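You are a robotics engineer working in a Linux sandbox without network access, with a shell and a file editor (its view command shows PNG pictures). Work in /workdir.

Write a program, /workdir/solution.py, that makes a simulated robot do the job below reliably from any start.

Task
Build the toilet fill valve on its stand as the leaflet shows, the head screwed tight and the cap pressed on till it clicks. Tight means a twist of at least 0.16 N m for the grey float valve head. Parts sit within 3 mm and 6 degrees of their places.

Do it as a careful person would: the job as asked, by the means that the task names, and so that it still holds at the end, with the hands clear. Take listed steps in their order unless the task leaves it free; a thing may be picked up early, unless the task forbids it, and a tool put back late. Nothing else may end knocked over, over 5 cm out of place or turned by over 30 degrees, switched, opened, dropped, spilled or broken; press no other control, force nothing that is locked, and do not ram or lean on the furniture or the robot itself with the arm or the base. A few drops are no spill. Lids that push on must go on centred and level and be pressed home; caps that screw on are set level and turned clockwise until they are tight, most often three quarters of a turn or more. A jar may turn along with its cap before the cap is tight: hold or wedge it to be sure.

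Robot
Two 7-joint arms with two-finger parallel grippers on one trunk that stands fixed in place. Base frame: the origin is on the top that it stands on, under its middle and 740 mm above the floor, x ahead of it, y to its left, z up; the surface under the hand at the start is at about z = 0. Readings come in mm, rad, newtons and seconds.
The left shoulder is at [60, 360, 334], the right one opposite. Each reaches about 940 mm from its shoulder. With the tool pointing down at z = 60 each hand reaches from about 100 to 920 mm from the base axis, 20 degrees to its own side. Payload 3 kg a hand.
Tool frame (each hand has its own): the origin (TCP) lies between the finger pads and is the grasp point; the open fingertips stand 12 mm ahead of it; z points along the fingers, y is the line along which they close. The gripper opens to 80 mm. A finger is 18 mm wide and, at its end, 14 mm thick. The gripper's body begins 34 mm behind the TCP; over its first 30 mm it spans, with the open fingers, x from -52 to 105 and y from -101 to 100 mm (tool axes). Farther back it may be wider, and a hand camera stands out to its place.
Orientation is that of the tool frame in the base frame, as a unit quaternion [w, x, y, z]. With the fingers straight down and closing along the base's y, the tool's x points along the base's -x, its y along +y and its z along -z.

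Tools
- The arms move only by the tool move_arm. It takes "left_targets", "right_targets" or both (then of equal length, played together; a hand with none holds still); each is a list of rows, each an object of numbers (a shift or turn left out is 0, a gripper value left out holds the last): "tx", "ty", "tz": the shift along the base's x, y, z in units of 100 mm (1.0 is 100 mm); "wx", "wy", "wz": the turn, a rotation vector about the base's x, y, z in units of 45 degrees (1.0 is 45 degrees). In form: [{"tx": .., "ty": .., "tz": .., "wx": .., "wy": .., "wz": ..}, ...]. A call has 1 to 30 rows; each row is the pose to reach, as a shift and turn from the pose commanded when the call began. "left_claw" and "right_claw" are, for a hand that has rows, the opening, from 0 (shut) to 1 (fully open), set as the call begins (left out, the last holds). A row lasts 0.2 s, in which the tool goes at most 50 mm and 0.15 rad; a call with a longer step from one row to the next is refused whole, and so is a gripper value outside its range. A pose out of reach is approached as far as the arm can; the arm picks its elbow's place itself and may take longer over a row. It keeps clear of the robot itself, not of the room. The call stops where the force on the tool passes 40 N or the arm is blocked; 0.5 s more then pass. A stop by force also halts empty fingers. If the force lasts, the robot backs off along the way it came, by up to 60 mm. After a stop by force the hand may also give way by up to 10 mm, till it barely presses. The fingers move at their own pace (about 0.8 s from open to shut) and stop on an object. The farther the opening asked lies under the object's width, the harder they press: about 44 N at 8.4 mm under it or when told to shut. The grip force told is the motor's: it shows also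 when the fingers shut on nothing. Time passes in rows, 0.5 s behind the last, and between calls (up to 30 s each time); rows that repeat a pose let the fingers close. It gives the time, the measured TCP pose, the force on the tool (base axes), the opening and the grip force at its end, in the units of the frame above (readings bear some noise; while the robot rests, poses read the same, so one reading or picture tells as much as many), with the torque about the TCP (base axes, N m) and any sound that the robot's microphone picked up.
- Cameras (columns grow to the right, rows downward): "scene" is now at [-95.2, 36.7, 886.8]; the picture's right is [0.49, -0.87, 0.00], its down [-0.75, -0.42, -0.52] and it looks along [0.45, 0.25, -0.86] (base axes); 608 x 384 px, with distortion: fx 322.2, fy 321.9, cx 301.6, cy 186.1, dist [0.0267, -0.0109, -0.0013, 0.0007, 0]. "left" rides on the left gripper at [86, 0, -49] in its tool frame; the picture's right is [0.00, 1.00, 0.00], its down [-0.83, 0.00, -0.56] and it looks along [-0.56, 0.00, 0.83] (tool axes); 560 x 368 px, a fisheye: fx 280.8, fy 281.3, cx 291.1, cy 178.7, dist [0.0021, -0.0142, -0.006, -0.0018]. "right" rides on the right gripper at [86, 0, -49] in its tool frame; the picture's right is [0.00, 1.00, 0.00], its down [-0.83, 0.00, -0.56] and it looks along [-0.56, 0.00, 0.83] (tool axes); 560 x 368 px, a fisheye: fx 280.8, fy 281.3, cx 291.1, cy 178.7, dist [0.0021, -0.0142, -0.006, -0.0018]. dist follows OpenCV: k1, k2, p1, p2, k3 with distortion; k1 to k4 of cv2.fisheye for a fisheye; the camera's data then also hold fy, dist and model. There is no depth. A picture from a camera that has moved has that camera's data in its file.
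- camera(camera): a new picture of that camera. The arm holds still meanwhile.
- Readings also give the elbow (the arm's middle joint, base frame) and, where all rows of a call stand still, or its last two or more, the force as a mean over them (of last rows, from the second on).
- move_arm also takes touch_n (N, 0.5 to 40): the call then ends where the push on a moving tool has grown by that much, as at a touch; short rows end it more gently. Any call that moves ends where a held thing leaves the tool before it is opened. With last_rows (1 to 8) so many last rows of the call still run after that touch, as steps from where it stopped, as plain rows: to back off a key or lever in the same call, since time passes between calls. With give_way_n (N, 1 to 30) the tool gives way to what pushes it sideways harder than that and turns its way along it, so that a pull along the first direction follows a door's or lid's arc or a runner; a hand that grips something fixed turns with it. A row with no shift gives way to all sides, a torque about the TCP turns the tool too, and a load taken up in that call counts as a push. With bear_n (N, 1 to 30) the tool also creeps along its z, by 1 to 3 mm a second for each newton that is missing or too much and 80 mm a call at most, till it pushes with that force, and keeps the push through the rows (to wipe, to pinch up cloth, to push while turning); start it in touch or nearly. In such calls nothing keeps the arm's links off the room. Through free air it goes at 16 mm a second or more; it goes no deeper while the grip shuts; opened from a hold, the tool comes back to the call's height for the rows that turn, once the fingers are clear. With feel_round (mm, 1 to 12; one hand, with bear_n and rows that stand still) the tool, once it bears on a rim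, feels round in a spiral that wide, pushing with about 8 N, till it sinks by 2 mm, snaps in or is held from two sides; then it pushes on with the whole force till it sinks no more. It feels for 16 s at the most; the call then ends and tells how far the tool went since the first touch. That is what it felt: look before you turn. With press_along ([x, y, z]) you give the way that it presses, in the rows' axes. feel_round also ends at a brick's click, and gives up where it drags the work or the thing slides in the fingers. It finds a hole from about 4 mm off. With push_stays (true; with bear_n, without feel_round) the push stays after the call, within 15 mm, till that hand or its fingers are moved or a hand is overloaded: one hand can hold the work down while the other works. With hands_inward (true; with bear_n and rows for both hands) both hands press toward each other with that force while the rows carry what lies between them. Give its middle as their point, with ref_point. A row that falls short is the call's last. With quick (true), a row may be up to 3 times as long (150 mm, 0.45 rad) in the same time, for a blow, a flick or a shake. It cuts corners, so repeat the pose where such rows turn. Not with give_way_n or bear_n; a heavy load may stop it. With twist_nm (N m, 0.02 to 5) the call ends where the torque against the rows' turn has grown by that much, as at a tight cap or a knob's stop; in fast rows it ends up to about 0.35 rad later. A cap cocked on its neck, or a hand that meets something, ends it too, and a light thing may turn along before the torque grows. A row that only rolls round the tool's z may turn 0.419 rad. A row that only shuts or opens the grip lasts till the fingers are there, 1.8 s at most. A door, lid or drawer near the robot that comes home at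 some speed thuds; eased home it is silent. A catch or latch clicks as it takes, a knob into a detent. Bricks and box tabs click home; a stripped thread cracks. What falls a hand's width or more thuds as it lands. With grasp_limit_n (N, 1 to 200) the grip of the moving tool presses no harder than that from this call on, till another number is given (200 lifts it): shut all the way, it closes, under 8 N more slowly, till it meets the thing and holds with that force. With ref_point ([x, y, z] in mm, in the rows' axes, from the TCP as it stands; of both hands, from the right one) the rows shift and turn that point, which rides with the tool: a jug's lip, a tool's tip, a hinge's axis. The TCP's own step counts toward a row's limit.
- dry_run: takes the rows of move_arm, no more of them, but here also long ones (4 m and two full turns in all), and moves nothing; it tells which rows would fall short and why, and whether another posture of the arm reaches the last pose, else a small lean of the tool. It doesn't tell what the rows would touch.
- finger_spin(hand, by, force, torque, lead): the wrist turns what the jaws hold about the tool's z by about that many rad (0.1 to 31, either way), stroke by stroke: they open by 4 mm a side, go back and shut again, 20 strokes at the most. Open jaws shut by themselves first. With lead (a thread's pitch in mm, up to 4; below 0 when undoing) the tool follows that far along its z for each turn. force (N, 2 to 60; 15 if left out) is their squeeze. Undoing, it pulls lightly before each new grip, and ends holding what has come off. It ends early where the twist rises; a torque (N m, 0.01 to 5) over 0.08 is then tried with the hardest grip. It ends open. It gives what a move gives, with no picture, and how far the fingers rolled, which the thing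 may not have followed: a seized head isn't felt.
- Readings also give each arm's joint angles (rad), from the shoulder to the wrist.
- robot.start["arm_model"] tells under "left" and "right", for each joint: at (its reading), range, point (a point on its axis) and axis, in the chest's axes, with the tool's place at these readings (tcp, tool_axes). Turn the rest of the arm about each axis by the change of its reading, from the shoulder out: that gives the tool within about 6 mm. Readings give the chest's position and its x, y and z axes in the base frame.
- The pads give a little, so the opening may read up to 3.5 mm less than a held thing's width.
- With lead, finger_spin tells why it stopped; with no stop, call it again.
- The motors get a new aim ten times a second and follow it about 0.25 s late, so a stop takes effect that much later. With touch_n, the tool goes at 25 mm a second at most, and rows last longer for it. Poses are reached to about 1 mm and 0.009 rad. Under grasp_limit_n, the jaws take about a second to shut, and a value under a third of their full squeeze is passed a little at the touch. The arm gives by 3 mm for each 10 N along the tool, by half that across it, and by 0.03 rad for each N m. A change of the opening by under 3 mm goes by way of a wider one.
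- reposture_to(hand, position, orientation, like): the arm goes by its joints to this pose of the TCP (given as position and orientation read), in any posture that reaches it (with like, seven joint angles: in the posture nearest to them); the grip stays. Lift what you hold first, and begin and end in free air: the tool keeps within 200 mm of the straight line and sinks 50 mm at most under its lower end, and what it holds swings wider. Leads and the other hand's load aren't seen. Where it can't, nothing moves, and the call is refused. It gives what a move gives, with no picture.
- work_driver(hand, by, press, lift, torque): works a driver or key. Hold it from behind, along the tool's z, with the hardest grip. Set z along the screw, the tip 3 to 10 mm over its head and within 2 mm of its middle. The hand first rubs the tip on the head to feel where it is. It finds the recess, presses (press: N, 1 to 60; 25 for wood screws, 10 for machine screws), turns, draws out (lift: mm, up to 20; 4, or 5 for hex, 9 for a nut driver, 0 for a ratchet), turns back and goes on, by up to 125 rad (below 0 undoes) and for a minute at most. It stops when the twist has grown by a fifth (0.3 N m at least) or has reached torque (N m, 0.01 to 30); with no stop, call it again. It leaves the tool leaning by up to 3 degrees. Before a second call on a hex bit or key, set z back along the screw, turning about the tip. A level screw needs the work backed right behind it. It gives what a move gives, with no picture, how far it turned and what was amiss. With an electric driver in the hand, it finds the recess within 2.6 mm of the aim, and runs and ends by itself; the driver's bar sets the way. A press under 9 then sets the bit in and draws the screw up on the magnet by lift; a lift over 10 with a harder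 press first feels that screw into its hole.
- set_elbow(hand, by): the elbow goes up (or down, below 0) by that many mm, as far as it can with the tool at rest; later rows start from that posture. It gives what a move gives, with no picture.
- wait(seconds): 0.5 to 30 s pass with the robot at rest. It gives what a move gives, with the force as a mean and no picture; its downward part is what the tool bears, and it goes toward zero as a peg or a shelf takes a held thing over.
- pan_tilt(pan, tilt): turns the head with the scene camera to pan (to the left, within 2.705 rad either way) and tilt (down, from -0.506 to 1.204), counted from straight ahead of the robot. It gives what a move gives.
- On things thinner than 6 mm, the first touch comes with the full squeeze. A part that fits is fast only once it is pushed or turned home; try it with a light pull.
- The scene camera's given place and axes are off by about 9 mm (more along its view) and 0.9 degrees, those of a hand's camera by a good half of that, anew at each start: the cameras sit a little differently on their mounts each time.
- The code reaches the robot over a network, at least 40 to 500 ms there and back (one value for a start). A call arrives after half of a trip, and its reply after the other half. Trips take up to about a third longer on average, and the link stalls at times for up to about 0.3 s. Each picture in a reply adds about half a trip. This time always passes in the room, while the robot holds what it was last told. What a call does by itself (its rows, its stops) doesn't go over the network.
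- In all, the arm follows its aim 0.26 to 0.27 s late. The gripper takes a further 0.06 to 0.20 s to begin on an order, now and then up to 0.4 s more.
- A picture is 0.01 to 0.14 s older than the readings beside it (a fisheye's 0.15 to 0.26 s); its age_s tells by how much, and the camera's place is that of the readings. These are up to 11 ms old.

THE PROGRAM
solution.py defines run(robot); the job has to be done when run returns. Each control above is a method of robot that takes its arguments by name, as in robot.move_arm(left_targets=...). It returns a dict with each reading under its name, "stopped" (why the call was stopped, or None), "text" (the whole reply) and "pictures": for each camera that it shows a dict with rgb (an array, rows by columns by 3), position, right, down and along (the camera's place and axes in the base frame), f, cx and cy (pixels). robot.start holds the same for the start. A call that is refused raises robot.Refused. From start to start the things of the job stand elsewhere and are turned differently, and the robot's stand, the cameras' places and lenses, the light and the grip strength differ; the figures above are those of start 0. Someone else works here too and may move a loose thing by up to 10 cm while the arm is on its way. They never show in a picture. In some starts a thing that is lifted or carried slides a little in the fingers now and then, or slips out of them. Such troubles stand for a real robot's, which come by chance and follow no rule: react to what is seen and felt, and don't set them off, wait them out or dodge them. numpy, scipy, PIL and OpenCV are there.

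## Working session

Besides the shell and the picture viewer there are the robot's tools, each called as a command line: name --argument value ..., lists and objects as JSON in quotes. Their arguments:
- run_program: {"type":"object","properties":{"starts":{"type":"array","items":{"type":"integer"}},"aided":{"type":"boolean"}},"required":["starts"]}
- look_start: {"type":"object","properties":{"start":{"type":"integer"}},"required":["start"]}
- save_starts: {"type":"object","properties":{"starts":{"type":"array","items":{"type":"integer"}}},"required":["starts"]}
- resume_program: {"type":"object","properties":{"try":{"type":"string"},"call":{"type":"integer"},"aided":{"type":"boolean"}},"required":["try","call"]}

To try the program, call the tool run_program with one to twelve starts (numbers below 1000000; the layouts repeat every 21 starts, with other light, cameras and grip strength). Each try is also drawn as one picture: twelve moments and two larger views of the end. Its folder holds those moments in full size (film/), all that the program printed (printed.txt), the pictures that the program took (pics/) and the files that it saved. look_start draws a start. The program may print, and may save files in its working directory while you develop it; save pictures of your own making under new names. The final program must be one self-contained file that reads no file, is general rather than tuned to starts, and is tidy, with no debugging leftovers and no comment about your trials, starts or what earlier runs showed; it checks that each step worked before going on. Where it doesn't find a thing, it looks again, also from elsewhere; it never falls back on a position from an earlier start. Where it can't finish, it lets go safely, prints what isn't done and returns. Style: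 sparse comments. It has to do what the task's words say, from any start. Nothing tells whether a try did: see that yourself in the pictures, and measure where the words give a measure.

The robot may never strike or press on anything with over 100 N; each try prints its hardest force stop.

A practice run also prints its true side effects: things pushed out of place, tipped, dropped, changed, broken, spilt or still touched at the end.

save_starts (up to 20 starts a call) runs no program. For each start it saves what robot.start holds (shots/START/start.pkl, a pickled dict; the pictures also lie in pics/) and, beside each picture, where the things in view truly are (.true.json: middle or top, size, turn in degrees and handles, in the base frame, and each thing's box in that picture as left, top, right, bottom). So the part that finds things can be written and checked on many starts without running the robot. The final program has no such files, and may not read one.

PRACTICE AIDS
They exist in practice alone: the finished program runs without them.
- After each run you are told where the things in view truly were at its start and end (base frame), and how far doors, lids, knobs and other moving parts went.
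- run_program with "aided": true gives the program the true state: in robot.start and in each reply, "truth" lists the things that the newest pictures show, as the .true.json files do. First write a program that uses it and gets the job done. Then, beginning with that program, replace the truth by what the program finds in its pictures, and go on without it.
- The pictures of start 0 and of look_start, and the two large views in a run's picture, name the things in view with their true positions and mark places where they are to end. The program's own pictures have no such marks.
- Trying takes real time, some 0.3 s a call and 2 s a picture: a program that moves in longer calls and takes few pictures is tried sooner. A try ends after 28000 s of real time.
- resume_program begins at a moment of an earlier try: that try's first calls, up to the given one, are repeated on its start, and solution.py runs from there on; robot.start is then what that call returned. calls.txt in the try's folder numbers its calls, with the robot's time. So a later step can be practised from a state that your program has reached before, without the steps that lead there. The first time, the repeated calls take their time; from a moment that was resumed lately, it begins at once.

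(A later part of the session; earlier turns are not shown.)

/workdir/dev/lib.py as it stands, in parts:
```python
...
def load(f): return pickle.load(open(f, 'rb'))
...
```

```bash
cd /workdir && cat src/50_job.py
```

```text
# ---------------------------------------------------------------- gripping

PITCHES = (-58, -53, -47, -40, -32, -24, -16, -8, 0, 12, 24, 33)
PITCH_RANGE = (-55, 33)  # within which the hand's body clears the bench
SLIDES = ((0, 0, 0), (0, 5, 0), (0, 10, 0), (0, 15, 0), (0, 20, 0), (5, 3, 0), (-5, 3, 0), (0, 0, 15), (0, 0, -15))


def tip_drop(pitch):
    """How far the fingertips reach below the TCP."""
    return 12 * np.cos(np.radians(pitch)) + 9 * abs(np.sin(np.radians(pitch)))


def lowest_height(pitch):
    """The least height of the TCP at which the hand clears what is under it."""
    return max(tip_drop(pitch), -(BODY_POINTS @ tool_axes(0, pitch)[2]).min()) + 2


class Hold:
    """How a part sits in the fingers: the TCP in the part's axes, and the pitch that puts it upright.

    Without a tilt the hold is a rough one, good only for setting the part down elsewhere as it lay.
    """

    def __init__(self, part, place, pose, tilt):
        self.part, self.rough, self.ready = part, tilt is None, tilt == 0
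        if self.rough:
            self.values = np.array([(pose[:2] - place.spot) @ heading(pose[3])[:2], pose[2] - place.floor, pose[4]])
            self.skew, self.tilt = place.yaw - pose[3], place.tilt
            across, along = np.abs(heading(self.skew)[:2]) if place.tilt % 180 else (1, 0)
            self.width = 2 * part.radius * across + part.height * along
        else:
            ahead, _, above = (pose[:3] - place.foot) @ frame(pose[3], tilt)
            self.values = np.array([ahead, above, pose[4] + tilt])
            self.skew, self.tilt = 0, self.values[2] - np.clip(self.values[2], *PITCH_RANGE)
            self.width = 2 * part.radius if tilt else part.width
        self.bias = None  # of the camera's idea of the values

    def pose(self, foot, yaw, tilt=0):
        ahead, above, lean = self.values
        return np.r_[foot + frame(yaw, tilt) @ [ahead, 0, above], yaw, lean - tilt]

    def place(self, hand, values=None):
        ahead, above, lean = self.values if values is None else values
        axes = hand.axes @ tool_axes(0, lean).T
        return hand.tcp - axes @ [ahead, 0, above], axes

    def setting_down(self, spot, yaw):
        """The hand's pose that sets the part down there, and how the part will then rest."""
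        if self.rough:
            return self.pose(spot, yaw), Place(self.part, *spot[:2], yaw + self.skew, self.tilt, 0)
        pose = self.pose(self.part.lying(*spot[:2], yaw, self.tilt)[0], yaw, self.tilt)
        return raised(pose, lowest_height(pose[4])), Place(self.part, *spot[:2], yaw, 90 * round(self.tilt / 90), 0)

    def measure(self, hand):
        """The values as the camera sees them, and the share of the part's edges that bear them out."""
        view, best = hand.look(), (self.values, 0.0)
        for slide in SLIDES:
            x = self.values + slide
            for _ in range(2):
                x, fit = fit_part(self.part, [view], x, [3, 3, 6], lambda x: self.place(hand, x), 3)
            if fit > best[1] + 0.03:
                best = x, fit
            if fit > 0.5:
                break
        log('in hand', best[0] - self.values, best[1], hand.gap, true_hold(hand, self))  #DBG
        return best

    def review(self, hand):
        """Makes up for a slide in the fingers, if the camera shows one."""
        values, fit = self.measure(hand)
        if fit < 0.33:
            return
        if self.bias is None:
            self.bias = np.clip(values - self.values, -2.5, 2.5)
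        if np.any(np.abs(values - self.bias - self.values) > [1, 2.2, 2.5]):
            log('SLID', values - self.bias - self.values)  #DBG
            self.values = values - self.bias


def grasps(hand, part, place, step=15):
    """Ways to take the part, as (pose, tilt of the part against the hand's yaw, or None for a rough hold)."""
    middle = place.foot + place.axes[:, 2] * part.waist
    if place.tilt % 180:
        turns = [(place.yaw, place.tilt), (place.yaw + 180, -place.tilt)]
    else:
        yaws = hand.facing(middle) + np.arange(0, 360, step)
        turns = [(yaw, tilt) for yaw in yaws for tilt in {place.tilt, -place.tilt}]
    outline = np.array([(side * r, 0, z - part.waist) for r, z in part.profile for side in (1, -1)])
    for pitch in PITCHES:
        lowest = place.floor + lowest_height(pitch)
        for yaw, tilt in turns:
            yaw = hand.wrist_yaw(middle, yaw)
            if not tilt:
                yield raised(np.r_[place.foot + UP * (part.tips + tip_drop(pitch)), yaw, pitch], lowest), 0
                continue
            if lowest < middle[2] + 7:
                lean = pitch + tilt
                depth = -(outline @ tool_axes(0, lean)[:, 2]).min()
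                turns_up = abs(lean - np.clip(lean, *PITCH_RANGE)) <= max(25, abs(tilt) - 80)
                for skew in (0, 20, -20) if tilt % 180 else (0,):
                    pose = backed(np.r_[middle, yaw + skew, pitch], max(depth - 27, 0))
                    yield raised(pose, lowest), tilt if turns_up and not skew else None
            if tilt % 180 and part is not DIAPHRAGM:
                top = max(place.floor + 2 * part.radius - 6, lowest)
                for skew in (90, 70, 110):
                    yield np.r_[place.spot, top, hand.wrist_yaw(middle, yaw + skew), pitch], None


# ---------------------------------------------------------------- the job

LOOKOUTS = ((370, 350, 320, 0, -25), (340, 130, 330, -30, -25), (330, 560, 330, 40, -25), (330, 330, 280, -5, -42))
RESTS = {"left": (345, 640, 380, 45, 0), "right": (380, -250, 380, 0, 0)}
PECKS = [np.zeros(3)] + [heading(angle) * r for r in (1.1, 2.2) for angle in (0, 180, 60, 240, 120, 300)]
TIGHT = 0.3  # N m, a good margin over what is asked


class Job:
    def __init__(self, robot):
        self.left, self.right = Hand(robot, "left"), Hand(robot, "right")
        self.bench = Bench([self.left.base, self.right.base])
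        self.troubles = (Trouble, robot.Refused)
        self.unfastened = {HEAD, CAP}
        self.missed = {}  # where a look from close by did not bear a part out
        self.used = []    # where parts were put down

    @property
    def safe_height(self):
        return self.bench.top + 60

    def park(self, hand):
        rest, hand.aim = np.array(RESTS[hand.side], float), None
        with suppress(Trouble):
            hand.go(raised(hand.pose, 300))
        if hand.reaches(hand.arc(hand.pose, rest)):
            hand.travel(rest, gap=80)
        else:
            log('reposture', hand.side, hand.pose)  #DBG
            hand.reposture(rest)

    # ---- looking

    def find_stand(self):
        hand = self.left
        for lookout in LOOKOUTS:
            hand.travel(lookout, gap=80)
            view = hand.look()
            self.bench.stand = find_stand(view)
            if self.bench.stand is not None and self.calibrate(hand, [view]):
                return
        raise Trouble("the stand was not found")

    def calibrate(self, hand, views):
        """Looks at the stand from all round to learn how the hand's camera sits."""
        bench = self.bench
        hand.travel([*bench.stand[:2], 320, hand.facing(bench.stem) + 60 * hand.sense, 0])
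        for swing, pitch, height in ((98, 0, 75), (18, -25, 125), (-72, 0, 75), (8, 0, 35)):
            yaw = hand.facing(bench.stem) + swing * hand.sense
            hand.travel([*bench.stand[:2], bench.top + height, yaw, pitch])
            views.append(hand.look())
        hand.withdraw(self.safe_height)
        mount, stand, fit = calibrate(views, hand.mount, bench.stand, bench.mounted)
        log('calibrate', hand.side, mount - hand.mount, stand, fit)  #DBG
        if fit > 0.4:
            hand.mount, hand.calibrated = mount, True
            if hand is self.left:
                bench.stand = stand
        return hand.calibrated

    def locate(self, part, first):
        """Looks over the bench, from one lookout after the other, till the part is seen clearly."""
        hand, bench, places = self.left, self.bench, []
        waiting = [p for p in PARTS if p not in bench.mounted]
        for i in range(len(LOOKOUTS)):
            hand.travel(LOOKOUTS[(first + i) % len(LOOKOUTS)], gap=80)
            hand.raise_elbow()
            found = bench.survey(hand.look(), waiting)
            log('survey', *[(p.name[-4:], found[p].spot.round().tolist(), found[p].tilt, round(float(found[p].score), 2)) for p in found])  #DBG
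            if part in found:
                places.append(found[part])
                if found[part].clear:
                    break
        if not places:
            raise Stuck(f"the {part.name} was not found")
        bench.loose[part] = max(places, key=lambda place: place.score)

    def confirm(self, part, seen, within):
        """Takes over a part's place as seen from close by. If that is unclear twice, the survey's holds."""
        place = self.bench.loose[part]
        log('near', seen.spot, seen.yaw, seen.tilt, seen.fit, seen.fill, truth_of(part))  #DBG
        if seen.fit > 0.28 and seen.fill > 0.12 and place.near(seen, within):
            self.bench.loose[part] = seen
        elif not place.near(self.missed.get(part), 8):
            self.missed[part] = place
            self.bench.disturbed.add(part)
            raise Trouble(f"the {part.name} is no longer where it was seen")

    def examine(self, part):
        """Looks at a part from two sides close by, to tell how it lies."""
        hand, spot, views = self.left, self.bench.loose[part].spot, []
        for side in (-45, 45):
            swings = sorted(range(side - 90, side + 91, 30), key=lambda swing: abs(swing - 1.2 * side))
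            poses = [np.r_[spot, height, hand.facing(spot) + swing, pitch]
                     for pitch in (12, 0, -16, -32, -47) for height in (35, 85) for swing in swings]
            if self.approach(hand, [(pose, 64) for pose in poses], part) is not None:
                views.append(hand.look())
                hand.withdraw(self.safe_height)
        if views:
            places = self.bench.resting(part, views, spot, part.rests)
            log('examine', len(views), *[(p.tilt, round(float(p.fit), 2)) for p in places])  #DBG
            self.confirm(part, max(places, key=lambda place: place.fit), 15)

    def inspect(self, part):
        """How far the part on the stand is from its seat: sideways, in height and in tilt. None if it is not there."""
        hand, bench = self.left, self.bench
        seat = bench.stem + UP * part.seat
        height = max(bench.top, part.seat + part.height + 6) + 30
        hand.go(raised(hand.pose, height), gap=80)
        views = []
        for swing in sorted((80, -80), key=lambda s: abs(hand.facing(seat) + s - hand.pose[3])):
            hand.travel(np.r_[seat[:2], height, hand.facing(seat) + swing, 0])
            views.append(hand.look())
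        hand.withdraw(height + 30)

        def place(x):
            return seat + x[:3], turn(np.radians([x[3], x[4], 0]))

        fits = [fit_part(part, views, [0, 0, lift, 0, 0], [2, 2, 5, 8, 8], place, 5, bench.stack()) for lift in (0, 6)]
        x, fit = max(fits, key=lambda f: f[1])
        fill = np.mean([view.fill(part, *place(x)) for view in views])
        log('inspect', part.name, x, fit, fill, truth_of(part))  #DBG
        return np.array([np.hypot(*x[:2]), abs(x[2]), np.hypot(*x[3:])]) if fit > 0.3 and fill > 0.2 else None

    # ---- taking and putting down

    def way_in(self, hand, pose):
        """The poses from the safe height down to this one, the last stretch along the fingers."""
        reach = np.linalg.norm(pose[:2] - hand.base[:2])
        corner = backed(pose, np.clip(290 - reach, 50, 130) if pose[4] else 50)
        gate = raised(corner, self.safe_height)
        return [gate] + line(gate, corner, 25) + line(corner, backed(pose, 45), 25) + line(backed(pose, 45), pose, 16)

    def roomy(self, hand, ways, part):
        """Those of the (pose, width) that have room on the way in, as (index, opening), the safest first."""
        bench = self.bench
        doubts = {i: 2 * hand.has_failed(pose) + (hand.cramp(self.way_in(hand, pose)) > 30)
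                  for i, (pose, _) in enumerate(ways) if hand.might_reach(pose)}
        for doubt in range(4):
            rest = [i for i in doubts if doubts[i] == doubt]
            for play, margin in ((16, 7), (10, 2.5)):
                for i in list(rest):
                    descent, opening = self.way_in(hand, ways[i][0]), ways[i][1] + play
                    if (bench.room(descent, hand_points(opening), part) >= margin and
                            bench.arm_room(hand.arm, hand.joints, hand.arc(hand.pose, descent[0]) + descent) > margin):
                        rest.remove(i)
                        yield i, opening

    def passable(self, hand, poses):
        return self.bench.arm_room(hand.arm, hand.joints, poses) > 2 and hand.reaches(poses)

    def go_over(self, hand, descent, width, gap=None):
        """Goes to where the descent begins, if the arm can do both. Tells whether it still can from there."""
        route = hand.arc(hand.pose, descent[0])
        if self.bench.room(route, hand_points(width)) < 5 or not self.passable(hand, route + descent):
            return False
        hand.aim = descent[-1]
        hand.follow(route, gap)
        log('over', hand.side, descent[-1], hand.cramp(descent), self.bench.arm_room(hand.arm, hand.joints, descent))  #DBG
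        return self.passable(hand, descent)

    def approach(self, hand, ways, part, useful=lambda index: True):
        """Goes to just before the first of these (pose, width) that has room, is useful and is within reach.

        Returns its index, or None.
        """
        for i, opening in self.roomy(hand, ways, part):
            pose = ways[i][0]
            descent = self.way_in(hand, pose)
            beyond = pose + np.r_[4 * unit((self.left.base - pose[:3]) * FLAT), 0, 0]
            if useful(i) and self.go_over(hand, descent + [beyond], opening, None if hand.hold else opening):
                log('plan', hand.side, pose, opening)  #DBG
                hand.way_out = descent[::-1]
                hand.follow(descent[1:-3])
                return i
        return None

    def ranked_grasps(self, hand, part):
        """The ways to take the part as (pose, width), the easiest first, and the tilts that go with them."""
        place = self.bench.loose[part]
        easy_yaw, easy_pitch = self.left.facing(place.spot), 0
        if hand is self.right:
            easy_yaw, easy_pitch = easy_yaw + 180, 24
        hemmed_in = np.linalg.norm(place.spot - self.left.base[:2]) < 160
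        ways = []
        for pose, tilt in grasps(hand, part, place, 5 if hemmed_in else 15):
            hold = Hold(part, place, pose, tilt)
            askew = place.tilt % 180 and abs(wrap(4 * hold.skew)) > 1
            effort = (abs(pose[4] - easy_pitch) / 8 + abs(wrap(pose[3] - easy_yaw)) / 60
                      + hand.cramp(self.way_in(hand, pose)) / 12
                      + (100 + 100 * askew if hold.rough else abs(hold.tilt) / 4))
            ways.append((effort, (pose, hold.width), tilt))
        ways.sort(key=lambda way: way[0])
        return [way[1] for way in ways], [way[2] for way in ways]

    def pick(self, hand, part):
        """Takes the part and lifts it. Tells whether the hand had a way to get at it."""
        bench, place = self.bench, self.bench.loose[part]
        ways, tilts = self.ranked_grasps(hand, part)
        chosen = self.approach(hand, ways, part)
        if chosen is None:
            return False
        view, seen = hand.look(), place
        for slack in (6, 3):
            seen = bench.refit(part, [view], seen.spot, seen.yaw, seen.tilt, slack)
        self.confirm(part, seen, 7)
        seen = bench.loose[part]
        pose = ways[chosen][0] + np.r_[seen.spot - place.spot, 0, wrap(seen.yaw - place.yaw), 0]
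        hand.go(backed(pose, 25), within=1.5)
        if not hand.feel(backed(pose, 5), 5, 4):
            hand.feel(pose, 1.5, 4)
        if np.linalg.norm(hand.tcp - pose[:3]) > 4:
            bench.disturbed.add(part)
            raise Trouble(f"the fingers met something on their way to the {part.name}")
        hand.grip()
        log('grip', hand.gap, hand.force, hand.tcp - pose[:3], tilts[chosen])  #DBG
        hold = Hold(part, seen, hand.pose, tilts[chosen])
        if abs(hand.gap - hold.width) > 4:
            bench.disturbed.add(part)
            hold = Hold(part, seen, hand.pose, None)
        if hand.gap < 3:
            raise Trouble(f"the fingers shut beside the {part.name}")
        hand.hold = hold
        del bench.loose[part]
        if hold.ready and hand is self.left:
            hold.review(hand)
        hand.follow([hand.pose + [0, 0, 6, 0, 0]])
        hand.withdraw(self.safe_height)
        return True

    def within_grasp(self, part, place):
        """Whether the left hand would have room to take the part from there, and not just roughly."""
        if any(other is part and place.near(old, 10) and place.tilt == old.tilt for other, old in self.used):
            return False
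        hand, bench, points = self.left, self.bench, hand_points(2 * part.radius + 16)
        descents = (self.way_in(hand, pose) for pose, tilt in grasps(hand, part, place)
                    if tilt is not None and hand.might_reach(pose))
        return any(hand.cramp(descent) < 20 and bench.room(descent, points) > 10
                   and bench.arm_room(hand.arm, hand.arm.zero, hand.arc(hand.home, descent[0]) + descent) > 16
                   for descent in descents)

    def put_down(self, hand):
        """Sets the held part on a free spot, as nearly upright as the hand can."""
        hold, bench = hand.hold, self.bench
        hand.raise_elbow()
        ways = [hold.setting_down(spot, hand.wrist_yaw(spot, hand.facing(spot) + swing))
                for spot in bench.free_spots(self.left.base) for swing in sorted(range(-180, 180, 30), key=abs)]
        poses = [(pose, hold.width) for pose, _ in ways]
        chosen = self.approach(hand, poses, None, lambda index: self.within_grasp(hold.part, ways[index][1]))
        if chosen is None:
            chosen = self.approach(hand, poses, None)
        if chosen is None:
            raise Trouble(f"there is no room to put the {hold.part.name} down")
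        pose, place = ways[chosen]
        hand.go(pose + [0, 0, 25, 0, 0], within=1.5)
        hand.feel(pose, 2, 4)
        log('put down', hand.tcp - pose[:3], bool(hand.stopped))  #DBG
        hand.release()
        bench.loose[hold.part] = place
        self.used.append((hold.part, place))
        hand.withdraw(self.safe_height)

    def fetch(self, part):
        """Takes the part, with the right hand if the left cannot. Returns the hand that has it, or None."""
        if part in self.bench.disturbed:
            self.examine(part)
        if self.pick(self.left, part):
            return self.left
        if next(self.roomy(self.right, self.ranked_grasps(self.right, part)[0], part), None):
            self.park(self.left)
            if not self.right.calibrated:
                self.calibrate(self.right, [])
            if self.pick(self.right, part):
                return self.right
            self.park(self.right)
        return None

    def take(self, part):
        """Tells whether the left hand has the part upright. If not, it or a part in its way was set elsewhere."""
        for wanted in [part] + self.bench.neighbours(part):
            hand = self.fetch(wanted)
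            if hand is self.left and wanted is part and hand.hold.ready:
                return True
            if hand:
                self.put_down(hand)
                if hand is self.right:
                    self.park(hand)
                return False
        raise Stuck(f"the {part.name} is out of reach")

    def recover(self, trouble):
        """Empties both hands and brings them clear."""
        print(f"Trouble: {trouble}.")
        log('recover', self.left.tcp, self.right.tcp)  #DBG
        for hand in sorted((self.left, self.right), key=lambda hand: hand.tcp[2]):
            if hand.hold:
                self.bench.disturbed.add(hand.hold.part)
            if hand.aim is not None and not isinstance(trouble, Slipped):
                hand.failed_aims.append(hand.aim)
            with suppress(*self.troubles):
                if hand.hold and not isinstance(trouble, Slipped):
                    self.unload(hand)
            with suppress(*self.troubles):
                hand.release()
                hand.withdraw(self.safe_height)
            with suppress(*self.troubles):
                self.park(hand)

    def unload(self, hand):
        """Puts the held part on a free spot or, failing that, on whatever is under it."""
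        try:
            hand.withdraw(self.safe_height)
            self.put_down(hand)
        except self.troubles as trouble:
            while hand.hold and not isinstance(trouble, Slipped) and hand.tcp[2] > 15 and not hand.lower(45, 2, 4):
                pass

    # ---- fitting

    def carry(self, hold):
        """Brings the part over the stem."""
        hand, bench, part = self.left, self.bench, hold.part
        yaws = hand.facing(bench.stem) + np.array([15, 45, -15, -45, 75, -75, 100, -105, -135, -165])
        lows = [raised(hold.pose(bench.stem + UP * part.seat, yaw), STEM.height - 28) for yaw in yaws]
        for low in sorted(lows, key=hand.has_failed):
            gate = raised(hold.pose(bench.stem + UP * (bench.top + 45), low[3]), self.safe_height)
            if bench.room([low], BODY_POINTS) > 2 and self.go_over(hand, [gate] + line(gate, low), part.width):
                return
        raise Trouble(f"the {part.name} cannot be brought over the stem")

    def enter(self, hold):
        """Lowers the part past the rim that guides it, trying round about if it catches."""
        hand, part, stem = self.left, hold.part, self.bench.stem
        gate, slides = hand.pose, part in (RING, FLOAT)

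        def caught():
            return hold.place(hand)[0][2] > part.rim - 3.5 and not (part is CAP and hand.snapped)

        for shift in PECKS if slides else PECKS[:3]:
            hand.go(raised(hand.pose, gate[2]))
            hold.review(hand)
            above = hold.pose(stem + shift + UP * (part.rim + 4), gate[3])
            hand.go(above + [0, 0, 24, 0, 0], within=1.5)
            touched = hand.feel(above, 4, 6)
            if not touched:
                hand.go(above, within=0.5)
                touched = hand.lower(16, 1.5, 14 if slides else 6)
            log('touched', hold.place(hand)[0] - stem, hand.force, touched)  #DBG
            if touched and caught() and not slides:
                hand.bear(10, 5, feel_round=4)
                log('felt', hold.place(hand)[0] - stem, hand.force)  #DBG
            if not caught():
                return
        raise Trouble(f"the {part.name} does not go on")

    def set_on(self, hold):
        """Puts the held part on the valve and lets go of it."""
        hand = self.left
        self.bench.disturbed.add(hold.part)
        self.carry(hold)
        self.enter(hold)
        if hold.part in (RING, FLOAT):
            hand.lower(hand.tcp[2] - STEM.height + 28, 5, 14)
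        elif hold.part is CAP:
            hand.bear(20, 10)
            if hand.snapped:
                self.unfastened.discard(CAP)
        log('set on', hold.place(hand)[0] - self.bench.stem, hand.force)  #DBG
        hand.release()

    def screw_head(self):
        """Turns the head clockwise, stroke by stroke, till it is tight."""
        hand = self.left
        start = np.r_[self.bench.stem + UP * (HEAD.seat + 28), hand.facing(self.bench.stem) + 80, 0]
        for _ in range(12):
            hand.go(raised(start, hand.tcp[2]), gap=HEAD.width + 14)
            hand.go(start, within=0.6)
            hand.grip()
            if abs(hand.gap - HEAD.width) > 4:
                raise Trouble("the valve head is not on the stem")
            while HEAD in self.unfastened and hand.pose[3] > start[3] - 150:
                if not hand.spin(hand.pose[3] - start[3] + 160, bear_n=3, twist_nm=0.1):
                    self.tighten()
                log('stroke', hand.pose, hand.force, hand.torque, hand.gap)  #DBG
            hand.release()
            if HEAD not in self.unfastened:
                return
        raise Trouble("the valve head does not come tight")

    def tighten(self):
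        hand = self.left
        for _ in range(8):
            twist = hand.twist()
            log('twist', hand.pose, hand.force, twist)  #DBG
            if twist > TIGHT:
                self.unfastened.discard(HEAD)
                return
            hand.spin(np.clip((TIGHT - twist) * 30, 3, 7))

    def press(self, part, force):
        """Presses on the part's top with the shut fingers."""
        hand, stem = self.left, self.bench.stem
        above = np.r_[stem + UP * (part.seat + part.height + 32), hand.facing(stem), 0]
        hand.travel(raised(above, hand.tcp[2]), gap=2)
        hand.go(above, within=1)
        hand.lower(21, 2, 4)
        hand.bear(force, 10)
        log('pressed', hand.tcp, hand.force)  #DBG
        hand.go(above)
        self.unfastened.discard(part)

    def fit(self, part):
        """Fits the part, going by what the camera shows on the valve after each step."""
        bench, failures = self.bench, 0
        for step in range(40):
            try:
                off = self.inspect(part) if step and part not in bench.loose else None
                if off is None:
                    self.locate(part, failures // 3)
                    if self.take(part):
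                        self.set_on(self.left.hold)
                elif all(off < [3, 3, 6]) and part not in self.unfastened:
                    bench.mounted.append(part)
                    return
                elif part is HEAD and part in self.unfastened:
                    self.screw_head()
                elif part in (DIAPHRAGM, CAP):
                    self.press(part, 28 if part is CAP else 6)
            except self.troubles as trouble:
                self.recover(trouble)
                failures += {Slipped: 0, Stuck: 3}.get(type(trouble), 1)
                if failures > 12:
                    break
        raise Trouble(f"the {part.name} could not be fitted")

    def build(self):
        try:
            self.park(self.right)
            self.find_stand()
            for part in PARTS:
                self.fit(part)
        except self.troubles as trouble:
            print(f"Giving up: {trouble}.")
        with suppress(*self.troubles):
            self.park(self.left)
        missing = [part.name for part in PARTS if part not in self.bench.mounted]
        print("Not fitted: " + ", ".join(missing) + "." if missing else "The fill valve is built.")


def run(robot):
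    Job(robot).build()
```

```bash
cd /workdir && cat src/30_hand.py; cat dev/t_put.py dev/lib.py dev/dbg.py dev/ed.py; ls runs | tail -30
```

```text
# ---------------------------------------------------------------- moving

def line(start, end, step=35.0, swing=7.0):
    """Evenly spaced poses after start, up to end."""
    change = np.subtract(end, start)
    count = int(np.ceil(max(np.linalg.norm(change[:3]) / step, np.linalg.norm(change[3:]) / swing, 1)))
    return [start + change * (i + 1) / count for i in range(count)]


def backed(pose, distance):
    """The pose drawn back along the fingers."""
    return pose - np.r_[tool_axes(*pose[3:])[:, 2] * distance, 0, 0]


def raised(pose, height):
    return np.r_[pose[:2], max(pose[2], height), pose[3:]]


def damped(rates, miss):
    return rates.T @ np.linalg.solve(rates @ rates.T + 1e-4 * np.eye(6), miss)


class Arm:
    """An arm's joints, to foresee where its wrist and forearm will be."""

    BEHIND = np.array([[135], [190], [245]])  # balls along the tool's axis, from the TCP
    BESIDE = np.array([(0, 0), (80, 0), (75, 70), (75, 140), (30, 200), (0, 260)])  # inward and up from the wrist
    RADII = np.array([46, 52, 55, 60, 66, 48, 48, 60, 62])
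    SWING = np.array([0, 0, 0, 40, 70, 40, 0, 0, 0])  # the elbow gives way where the last joint runs out

    def __init__(self, model, chest):
        self.zero, self.limits = np.array(model["at"]), np.array(model["range"]).T
        self.points = np.vstack([model["point"], model["tcp"]]) + chest
        self.axes = np.vstack([model["axis"], model["tool_axes"]])
        self.shoulder = self.points[0]

    def place(self, joints):
        """The joints' points and then the TCP; the joints' axes and then the tool's."""
        points, axes = self.points.copy(), self.axes.copy()
        for i in reversed(range(7)):
            spin = turn(axes[i] * (joints[i] - self.zero[i])).T
            points[i + 1:] = points[i] + (points[i + 1:] - points[i]) @ spin
            axes[i + 1:] = axes[i + 1:] @ spin
        return points, axes

    def solve(self, joints, pose):
        """The joint angles that reach a pose close by with the least change."""
        for _ in range(3):
            points, axes = self.place(joints)
            miss = np.append((pose[:3] - points[7]) / 1000, cv2.Rodrigues(tool_axes(*pose[3:]) @ axes[7:])[0])
            rates = np.c_[np.cross(axes[:7], points[7] - points[:7]) / 1000, axes[:7]].T
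            wanted = joints + damped(rates, miss)
            allowed = wanted.clip(*self.limits)
            free = wanted == allowed
            forced = np.where(free, 0, allowed - joints)
            joints = (joints + forced + damped(rates * free, miss - rates @ forced)).clip(*self.limits)
        return joints

    def balls(self, joints, poses):
        """Middles and radii of the balls that make up wrist and forearm, for each pose of a path."""
        middles, radii = [], []
        for pose in poses:
            joints = self.solve(joints, pose)
            points, axes = self.place(joints)
            inward_and_up = np.sign(self.shoulder[1]) * np.array([-axes[5], axes[4]])
            middles.append(np.vstack([points[7] - self.BEHIND * axes[9], points[5] + self.BESIDE @ inward_and_up]))
            radii.append(self.RADII + self.SWING * (joints[6] in self.limits[:, 6]))
        return np.array(middles), np.array(radii)


class Hand:
    """An arm with its gripper and camera."""

    def __init__(self, robot, side):
        self.robot, self.side = robot, side
        self.arm = Arm(robot.start["arm_model"][side], robot.start["chest position"])
        self.base = self.arm.shoulder * FLAT
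        self.sense = np.sign(self.base[1])
        self.snapped = False
        self.hold = None
        self.way_out = []
        self.aim, self.failed_aims = None, []
        self.note(robot.start)
        self.home = self.pose
        picture = robot.start["pictures"][side]
        told = np.array([picture["right"], picture["down"], picture["along"]])
        self.mount = np.r_[told @ (picture["position"] - self.tcp), 0, 0, 0]
        self.white = None
        self.calibrated = False

    def note(self, reply):
        self.tcp, self.torque, self.gap, self.joints, quaternion = (
            np.array(reply[f"{self.side}_{name}"], float)
            for name in ("position", "wrist_torque", "finger_gap", "joint angles", "orientation"))
        self.axes = Rotation.from_quat(np.roll(quaternion, -1)).as_matrix()
        yaw = self.wrist_yaw(self.tcp, bearing(self.axes[:, 1]) - 90)
        self.pose = np.r_[self.tcp, yaw, np.degrees(np.arctan2(self.axes[:, 2] @ heading(yaw), -self.axes[2, 2]))]
        self.stopped = reply["stopped"]
        heard = " ".join(row for row in reply["text"].splitlines() if row.startswith("heard"))
        if "snap" in heard or "pop" in heard:
            self.snapped = heard.rfind("snap") > heard.rfind("pop")

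    def facing(self, point):
        return bearing(point[:2] - self.base[:2])

    def wrist_yaw(self, point, yaw):
        """The same yaw, counted as the wrist joint's range needs it at that point."""
        middle = self.facing(point) - 45 * self.sense
        return middle + wrap(yaw - middle)

    def arc(self, start, end):
        """Poses after start, up to end, round the arm's base."""
        ends = [np.r_[np.linalg.norm(p[:2] - self.base[:2]), self.facing(p), p[2:]] for p in (start, end)]
        change = ends[1] - ends[0]
        length = np.linalg.norm([change[0], np.radians(change[1]) * max(ends[0][0], ends[1][0]), change[2]])
        count = int(np.ceil(max(length / 35, np.linalg.norm(change[3:]) / 7, 1)))
        steps = (ends[0] + change * (i + 1) / count for i in range(count))
        return [np.r_[(self.base + heading(s[1]) * s[0])[:2], s[2:]] for s in steps]

    def rows(self, poses):
        rows, last = [], np.zeros(3)
        for pose in poses:
            spin = Rotation.from_matrix(tool_axes(*pose[3:]) @ self.axes.T).as_rotvec()
            if np.linalg.norm(spin - last) > np.pi:
                spin *= 1 - 2 * np.pi / np.linalg.norm(spin)
            last = spin
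            rows.append(np.r_[(pose[:3] - self.tcp) / 100, spin / (np.pi / 4)])
        extra = min(int(np.linalg.norm(rows[0][3:]) * 45 / 8), 5)  # a stop may have left the hand askew
        rows = [rows[0] * (i + 1) / (extra + 1) for i in range(extra)] + rows
        return [dict(zip(("tx", "ty", "tz", "wx", "wy", "wz"), row.round(5).tolist())) for row in rows]

    def cramp(self, poses):
        """By how much the wrist comes nearer to the shoulder than it can without a swing of the elbow."""
        most = 0
        for pose in poses:
            along, inward = tool_axes(*pose[3:])[:, 2], (self.base - pose[:3]) * FLAT
            wrist = pose[:3] - 210 * along + 88 * unit(inward - along * (inward @ along))
            most = max(most, 215 - np.linalg.norm(wrist - self.arm.shoulder))
        return most

    def has_failed(self, pose):
        return any(np.all(np.abs(pose - aim) < [10, 10, 10, 20, 4]) for aim in self.failed_aims)

    def might_reach(self, pose):
        """A quick test that the wrist is neither folded against the shoulder nor turned too far."""
        behind = backed(pose, 200)
        return (np.linalg.norm(behind[:2] - self.base[:2]) > 235
                and abs(pose[3] - self.facing(pose) + 45 * self.sense) <= 150)

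    def reaches(self, poses):
        some = [poses[i] for i in np.unique(np.linspace(0, len(poses) - 1, 25).round().astype(int))]
        return "fall short" not in self.robot.dry_run(**{self.side + "_targets": self.rows(some)})["text"]

    def command(self, rows, gap=None, **options):
        """Plays the rows, and tells whether they ran without a stop."""
        if gap is not None:
            options[self.side + "_claw"] = float(np.clip(gap / 80, 0, 1))
        self.note(self.robot.move_arm(**{self.side + "_targets": rows}, **options))
        if self.hold and ("left the tool" in (self.stopped or "") or self.gap < 3):
            raise Slipped(f"the {self.hold.part.name} slipped out of the fingers")
        return not self.stopped

    def follow(self, poses, gap=None, **options):
        for i in range(0, len(poses), 24):
            stretch = poses[i:i + 24]
            if not self.command(self.rows(stretch), gap, **options) or np.linalg.norm(self.tcp - stretch[-1][:3]) > 15:
                raise Trouble(f"the {self.side} arm stopped on its way ({self.stopped or 'out of reach'})")

    def go(self, pose, gap=None, within=4.0):
        """Goes straight to the pose, and corrects till it is that near."""
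        for _ in range(4):
            self.follow(line(self.pose, pose), gap)
            if np.linalg.norm(self.tcp - pose[:3]) < within:
                return

    def travel(self, pose, gap=None):
        self.follow(self.arc(self.pose, np.array(pose, float)), gap)

    def reposture(self, pose):
        """Goes to the pose by the joints, into a posture like the one that the arm began in."""
        quaternion = np.roll(Rotation.from_matrix(tool_axes(*pose[3:])).as_quat(), 1)
        self.note(self.robot.reposture_to(hand=self.side, position=pose[:3].tolist(),
                                          orientation=quaternion.tolist(), like=self.arm.zero.tolist()))

    def feel(self, pose, step, force):
        """Goes to the pose, or till it touches with that force. Tells whether it touched."""
        step = max(step, np.linalg.norm(pose[:3] - self.tcp) / 24)
        return not self.command(self.rows(line(self.pose, pose, step)), touch_n=force)

    def lower(self, depth, step, force):
        return self.feel(self.pose - [0, 0, depth, 0, 0], step, force)

    def spin(self, angle, **options):
        """Turns clockwise on the spot, and tells whether it got all the way."""
        steps = np.linspace(0, angle, int(np.ceil(angle / 10)) + 1)[1:]
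        return self.command([{"wz": float(-s / 45)} for s in steps], **options)

    def stay(self, rows, gap=None, **options):
        self.command([{"tz": 0.0}] * rows, gap, **options)

    def bear(self, force, rows, **options):
        """Creeps down until it pushes with that force."""
        self.stay(rows, bear_n=force, press_along=[0, 0, -1], **options)

    def grip(self):
        self.stay(1, gap=0, grasp_limit_n=200)
        self.stay(2)

    def release(self):
        self.hold = None
        self.stay(4, gap=self.gap + 14)

    def withdraw(self, height):
        """Goes up to that height, by the way it came down."""
        poses = [pose for pose in self.way_out if pose[2] > self.pose[2] + 1] or [self.pose]
        self.follow(line(self.pose, poses[0]) + poses[1:] + line(poses[-1], raised(poses[-1], height)))
        self.way_out = []

    def twist(self):
        """The torque against a clockwise turn, as a mean of several readings."""
        readings = []
        for _ in range(4):
            self.stay(1)
            readings.append(self.torque[2])
        return np.mean(readings)

    def raise_elbow(self):
        self.note(self.robot.set_elbow(hand=self.side, by=300))

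    def look(self):
        picture = self.robot.camera(camera=self.side)["pictures"][self.side]
        view = View(picture, self.tcp, self.axes, self.gap, self.mount, self.white)
        self.white = view.white
        return view
from lib import *
import time
np.set_printoptions(suppress=True,precision=1,linewidth=200)
def log(*a): pass
import lib; lib.log=log
S=load('../shots/0/start.pkl')
class Fake:
    start=S
    class Refused(Exception): pass
    def dry_run(s,**k): return {'text':''}
def pv(f):
    d=load(f); v=View(d['pic'],d['p'],d['R'],d['gap'],d['mount'],d['white']); v.d=d; return v
def job_for(run,n,pic=6):
    job=Job(Fake()); B=job.bench; B.stand=np.array([288,180,0.])
    for k in range(1,pic+1):
        if k in(1,pic): B.survey(pv(f'../runs/{run}/p{k}.pkl'),PARTS)
    B.mounted=list(PARTS[:n])
    for p in PARTS[:n+1]: B.loose.pop(p,None)
    h=job.left; goal=np.array([370,350,250,0,0.])
    for pose in h.arc(h.pose,goal): h.joints=h.arm.solve(h.joints,pose)
    h.pose=goal; h.tcp=goal[:3]; h.axes=tool_axes(0,0)
    return job
if __name__=='__main__':
  for run,n in (('029_start0',1),('029_start0',4)):
    job=job_for(run,n); B=job.bench; h=job.left
    print(run,{p.name:B.loose[p].spot for p in B.loose})
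    for pitch in(-55,33):
        print('pitch',pitch,'  swings -180..150; h hand a arm c cramp r reach . ok')
        for ang in range(-80,61,15):
            row=[]
            for reach in(190,230,270,310,350):
                spot=h.base+heading(ang)*reach; s=''
                for swing in range(-180,180,30):
                    pose=np.r_[spot[:2],25,h.wrist_yaw(spot,ang+swing),pitch]; de=job.way_in(h,pose)
                    s+='r' if not h.might_reach(pose) else 'c' if h.cramp(de)>20 else 'h' if B.room(de,hand_points(60))<5 else 'a' if B.arm_room(h,h.arc(de[0])+de)<8 else '.'
                row.append(s)
            print('%4d'%ang,*row)
import glob, sys, pickle
src = ''.join(open(f).read() for f in sorted(glob.glob('/workdir/src/*.py')))
exec(compile(src, 'src', 'exec'))
def load(f): return pickle.load(open(f, 'rb'))
def mount0(d):
    A = np.array([d['pic'][k] for k in ('right', 'down', 'along')]).T
    return np.r_[(d['pic']['position'] - d['p']) @ A, 0, 0, 0]
def view(f, mount=None, white=None, gap=80):
    d = load(f); v = View(d['pic'], d['p'], d['R'], d.get('gap', gap), mount0(d) if mount is None else mount, white); v.d = d
    return v
def draw(v, groups, origin, axes, size=300, half=None, tag=''):
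    uv = np.vstack([v.project(origin + g[0] @ axes.T) for g in groups]); o = np.concatenate([g[2] for g in groups])
    c = (uv.min(0) + uv.max(0)) / 2; half = half or np.ptp(uv, axis=0).max() * 0.62; s = size / 2 / half
    M = np.array([[-s, 0, size / 2 + s * c[0]], [0, -s, size / 2 + s * c[1]]])
    im = cv2.warpAffine(v.rgb[..., ::-1], M, (size, size), flags=cv2.INTER_CUBIC)
    im = np.uint8(np.clip(255 * (np.clip(im, 0, 255) / max(60, np.percentile(im, 95))) ** 0.8, 0, 255))
    ok = v.read(v.clear, uv[None])[0] > 0.5
    for p, oo, k in zip(uv @ M[:, :2].T + M[:, 2], o, ok):
        if k: cv2.circle(im, tuple(np.int32(p * 16)), 10, (255, 0, 255) if oo else (255, 255, 0), -1, cv2.LINE_AA, 4)
    cv2.putText(im, tag, (2, 12), 0, 0.42, (0, 255, 255), 1)
    return im
def sheet(ims, cols, out='/workdir/pics/m.png'):
    ims = ims + [np.zeros_like(ims[0])] * (-len(ims) % cols)
    cv2.imwrite(out, np.vstack([np.hstack(ims[i:i + cols]) for i in range(0, len(ims), cols)]))
import pickle, time
np.set_printoptions(suppress=True, precision=2, linewidth=200)
_state = {'n': 0, 't': 0, 'truth': None}
def log(*a):
    print(f"[{_state['t']:.0f}s p{_state['n']}]", *[round(float(x), 2) if isinstance(x, (float, np.floating)) else (' / '.join(l for l in x.split('\n') if not l.startswith(('left_', 'right_', 'time', 'chest', 'head'))) if isinstance(x, str) else x) for x in a])
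_note = Hand.note
def _note2(self, reply):
    _state['t'] = reply['time']; self.text = reply['text']; self.force = np.array(reply[self.side + '_wrist_force']); _note(self, reply)
    for l in reply['text'].split('\n'):
        if 'heard' in l: log('SOUND', l)
Hand.note = _note2
def _look(self):
    r = self.robot.camera(camera=self.side); picture = r['pictures'][self.side]
    _state['n'] += 1; _state['truth'] = r.get('truth')
    view = View(picture, self.tcp, self.axes, self.gap, self.mount, self.white); self.white = view.white
    pickle.dump({'pic': picture, 'p': self.tcp, 'R': self.axes, 'gap': self.gap, 'mount': self.mount, 'white': self.white, 'truth': r.get('truth')}, open(f"p{_state['n']}.pkl", 'wb'))
    return view
Hand.look = _look

def truth_of(part):
    t = _state['truth'] or []
    if isinstance(t, dict): t = t.get('things', [])
    return [(x['centre'], x['tilt']) for x in t if part.name in x['name'] and (part is not FLOAT or 'black' in x['name'])]
_elbow = Hand.raise_elbow
def _elbow2(self):
    _elbow(self); pass
Hand.raise_elbow = _elbow2

def true_hold(hand, hold):
    t = truth_of(hold.part)
    if not t: return ''
    foot, axes = hold.place(hand)
    return np.round(np.array(t[0][0]) - (foot + axes[:, 2] * hold.part.height / 2), 1), t[0][1]

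_trace = []
_command = Hand.command
def _command2(self, rows, gap=None, **options):
    rec = {'side': self.side, 'q0': self.joints, 'tcp': self.tcp, 'R': self.axes, 'rows': rows, 'opt': options, 't': _state['t']}
    try: return _command(self, rows, gap, **options)
    finally:
        rec.update(q1=self.joints, tcp1=self.tcp, R1=self.axes, stopped=self.stopped, text=self.text)
        with open('trace.pkl', 'ab') as f: pickle.dump(rec, f)
Hand.command = _command2
H='/workdir/src/30_hand.py'; B='/workdir/src/40_bench.py'; J='/workdir/src/50_job.py'; V='/workdir/src/20_vision.py'; S='/workdir/src/10_shapes.py'
def sub(f,a,b,n=1):
    s=open(f).read(); assert s.count(a)>=1,(f,a); assert n!=1 or s.count(a)==1,(f,a,s.count(a)); open(f,'w').write(s.replace(a,b))
031_start31
031_start32
031_start33
032_start3
033_start30
033_start34
033_start35
033_start36
033_start38
033_start39
033_start40
033_start42
033_start43
033_start44
033_start45
033_start46
034_start20
034_start47
034_start48
034_start49
034_start50
034_start51
034_start52
034_start53
034_start54
034_start55
034_start56
034_start57
035_start52
035_start56
```

```bash
cd /workdir && cat src/10_shapes.py | sed -n 1,156p; python3 - <<'E'
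import json,glob,collections
c=collections.Counter()
for f in glob.glob('/workdir/shots/*/pics/*scene*.true.json'):
    t=json.load(open(f)); t=t if isinstance(t,list) else t.get('things',t)
    for x in t: c[x['name']]+=1
print(c)
E
```

```text
"""Builds the toilet fill valve: lock ring, float, head, diaphragm and cap, in that order.

Lengths are in mm. A hand's pose is (x, y, z, yaw, pitch), its angles in degrees: at 0, 0 the
fingers point down and the camera looks ahead; a positive pitch lowers the camera.
"""
from contextlib import suppress

import cv2
import numpy as np
from scipy.optimize import least_squares
from scipy.spatial.transform import Rotation

UP = np.array([0.0, 0.0, 1.0])
FLAT = np.array([1.0, 1.0, 0.0])


class Trouble(Exception):
    """A step did not go as it should."""


class Slipped(Trouble):
    """The part is no longer in the fingers."""


class Stuck(Trouble):
    """There is no way to get at the part."""


def unit(v):
    return v / (np.linalg.norm(v, axis=-1, keepdims=True) + 1e-12)


def ramp(v, low, high):
    return np.clip((v - low) / (high - low), 0, 1)


def wrap(angle):
    return (angle + 180) % 360 - 180


def bearing(v):
    return np.degrees(np.arctan2(v[1], v[0]))


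def heading(angle):
    return np.array([np.cos(np.radians(angle)), np.sin(np.radians(angle)), 0.0])


def turn(vector):
    return cv2.Rodrigues(np.asarray(vector, float))[0]


def frame(yaw, pitch):
    """Axes of a thing that is turned about the vertical and then tipped about its own y."""
    return turn(UP * np.radians(yaw)) @ turn([0, np.radians(pitch), 0])


def tool_axes(yaw, pitch):
    return frame(yaw, 180 - pitch)


def box_corners(low, high):
    return np.array(np.meshgrid(*zip(low, high))).reshape(3, -1).T


class Lathed:
    """A round thing, given by its profile of (radius, height) points."""

    def __init__(self, profile):
        self.profile = np.array(profile, float)
        self.radius, self.height = self.profile.max(0)
        self.r0, self.z0 = self.profile[:-1].T
        dr, dz = np.diff(self.profile, axis=0).T
        self.dz = np.where(dz == 0, 1e-3, dz)
        self.slope = dr / self.dz

    def depth(self, eye, points):
        """Distance from the eye to the thing along the rays through the points."""
        d = unit(points - eye)
        r = self.r0 + self.slope * (eye[2] - self.z0)
        k = self.slope * d[:, 2:]
        a = (d[:, :2] ** 2).sum(1)[:, None] - k * k
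        b = (d[:, :2] @ eye[:2])[:, None] - r * k
        square = b * b - a * (eye[:2] @ eye[:2] - r * r)
        root = np.sqrt(np.abs(square))
        t = np.stack([-b - root, -b + root]) / (a + 1e-15)
        along = (eye[2] + t * d[:, 2:] - self.z0) / self.dz
        return np.where((square > 0) & (along >= 0) & (along <= 1) & (t > 0), t, np.inf).min((0, 2))

    def edges(self, eye):
        """Visible edge points, their outward normals, and which of them lie on the outline."""
        start, reach = np.arctan2(eye[1], eye[0]), np.hypot(*eye[:2]) + 1e-6
        points, tangents = [], []
        for r, z in self.profile[self.profile[:, 0] > 0]:
            a = start + np.linspace(0, 2 * np.pi, int(12 + 2 * r), endpoint=False)
            points.append(np.c_[r * np.cos(a), r * np.sin(a), z + 0 * a])
            tangents.append(np.c_[-np.sin(a), np.cos(a), 0 * a])
        for r, z, dz, k in zip(self.r0, self.z0, self.dz, self.slope):
            cosine = (r + k * (eye[2] - z)) / reach
            if abs(cosine) < 1 and abs(dz) > 3:
                s = np.linspace(0, dz, int(abs(dz) / 2.5) + 2)[1:-1, None]
                for a in start + np.arccos(cosine) * np.array([1, -1]):
                    out = np.array([np.cos(a), np.sin(a), 0])
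                    points.append(out * r + UP * z + s * (out * k + UP))
                    tangents.append(out * k + UP + 0 * s)
        points, tangents = np.vstack(points), np.vstack(tangents)
        normals = unit(np.cross(tangents, points - eye))
        one, other = (self.depth(eye, points + s * normals) for s in (0.25, -0.25))
        normals[other > one] *= -1
        far = np.maximum(one, other)
        seen = far > np.linalg.norm(points - eye, axis=1) - 0.7
        return points[seen], normals[seen], np.isinf(far[seen])


class Part(Lathed):
    def __init__(self, name, colour, profile, width, tips, waist, rim, seat, rests):
        super().__init__(profile)
        self.name, self.colour = name, colour
        self.outline = "grey" if colour == "black" else colour  # gloss makes black look grey
        self.width = width  # where it is gripped when upright
        self.tips = tips    # height of the fingertips over its foot when it is gripped upright
        self.waist = waist  # height of the TCP over its foot when it is gripped otherwise
        self.rim = rim      # height of the edge that its foot has to pass on the way to its seat
        self.seat = seat    # height of its foot in the finished valve
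        self.rests = rests  # tilts at which it can lie on the bench

    def lying(self, x, y, yaw, tilt):
        """Foot and axes of the part at rest on the bench with its middle over x, y."""
        axes = frame(yaw, tilt)
        r, z = self.profile.T
        lowest = (z * axes[2, 2] - r * abs(axes[2, 0])).min()
        return np.array([x, y, -lowest]) - axes[:, 2] * FLAT * self.height / 2, axes


RING = Part("lock ring", "yellow",
            [(11.5, 0), (16.4, 0), (16.4, 14), (11.5, 14), (10.3, 12.7), (10.3, 1.3), (11.5, 0)],
            width=33, tips=3, waist=7, rim=125, seat=40, rests=(0, 90))
FLOAT = Part("float", "black",
             [(11.6, 0), (22.6, 0), (26.5, 4.4), (26.6, 30), (26.7, 33.5), (23.8, 42), (11.2, 44.2), (11.6, 0)],
             width=53, tips=22, waist=24, rim=125, seat=54, rests=(0, 90, 180))
HEAD = Part("valve head", "grey",
            [(0, 17.5), (10.3, 17.5), (10.3, 0), (14, 0), (14, 15), (21.4, 15), (21.4, 30), (18, 30),
             (18, 37.5), (15, 37.5), (15, 32.5), (2.7, 32.5), (0, 32.5)],
            width=43, tips=14, waist=22, rim=125, seat=111, rests=(0, 67, 90, 180))
DIAPHRAGM = Part("diaphragm", "red",
                 [(0, 0), (13.7, 0), (14.4, 0.7), (14.4, 4.2), (5.7, 4.5), (5.7, 18), (5, 19), (0, 19)],
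                 width=11, tips=7.5, waist=2, rim=148.5, seat=143.5, rests=(0, 122, 180))
CAP = Part("top cap", "teal",
           [(0, 24), (18.5, 24), (18.5, 0), (21.4, 0), (21.4, 25), (19, 27.3), (0, 27.3)],
           width=43, tips=7, waist=14, rim=148.5, seat=141, rests=(0, 90, 180))
PARTS = (RING, FLOAT, HEAD, DIAPHRAGM, CAP)

STEM = Lathed([(20, 9), (20, 14), (13.5, 14), (13.5, 40), (9.9, 40), (9.9, 123.1), (8.5, 125), (5.8, 125),
               (5.8, 60), (0, 60)])
BASE_PLATE = (42.1, 62.2, 1.9, 2.9)  # half sizes, heights of the near and far edges
WHITE_PLATE = (37.9, 43.9, 7.2, 7.4)
Counter({'yellow lock ring': 20, 'black float': 20, 'red diaphragm': 20, 'grey float valve head': 20, 'teal top cap': 20, 'fill valve leaflet': 20, 'mixer lever': 19, 'chrome dome': 19, 'mixer leaflet': 18})
```

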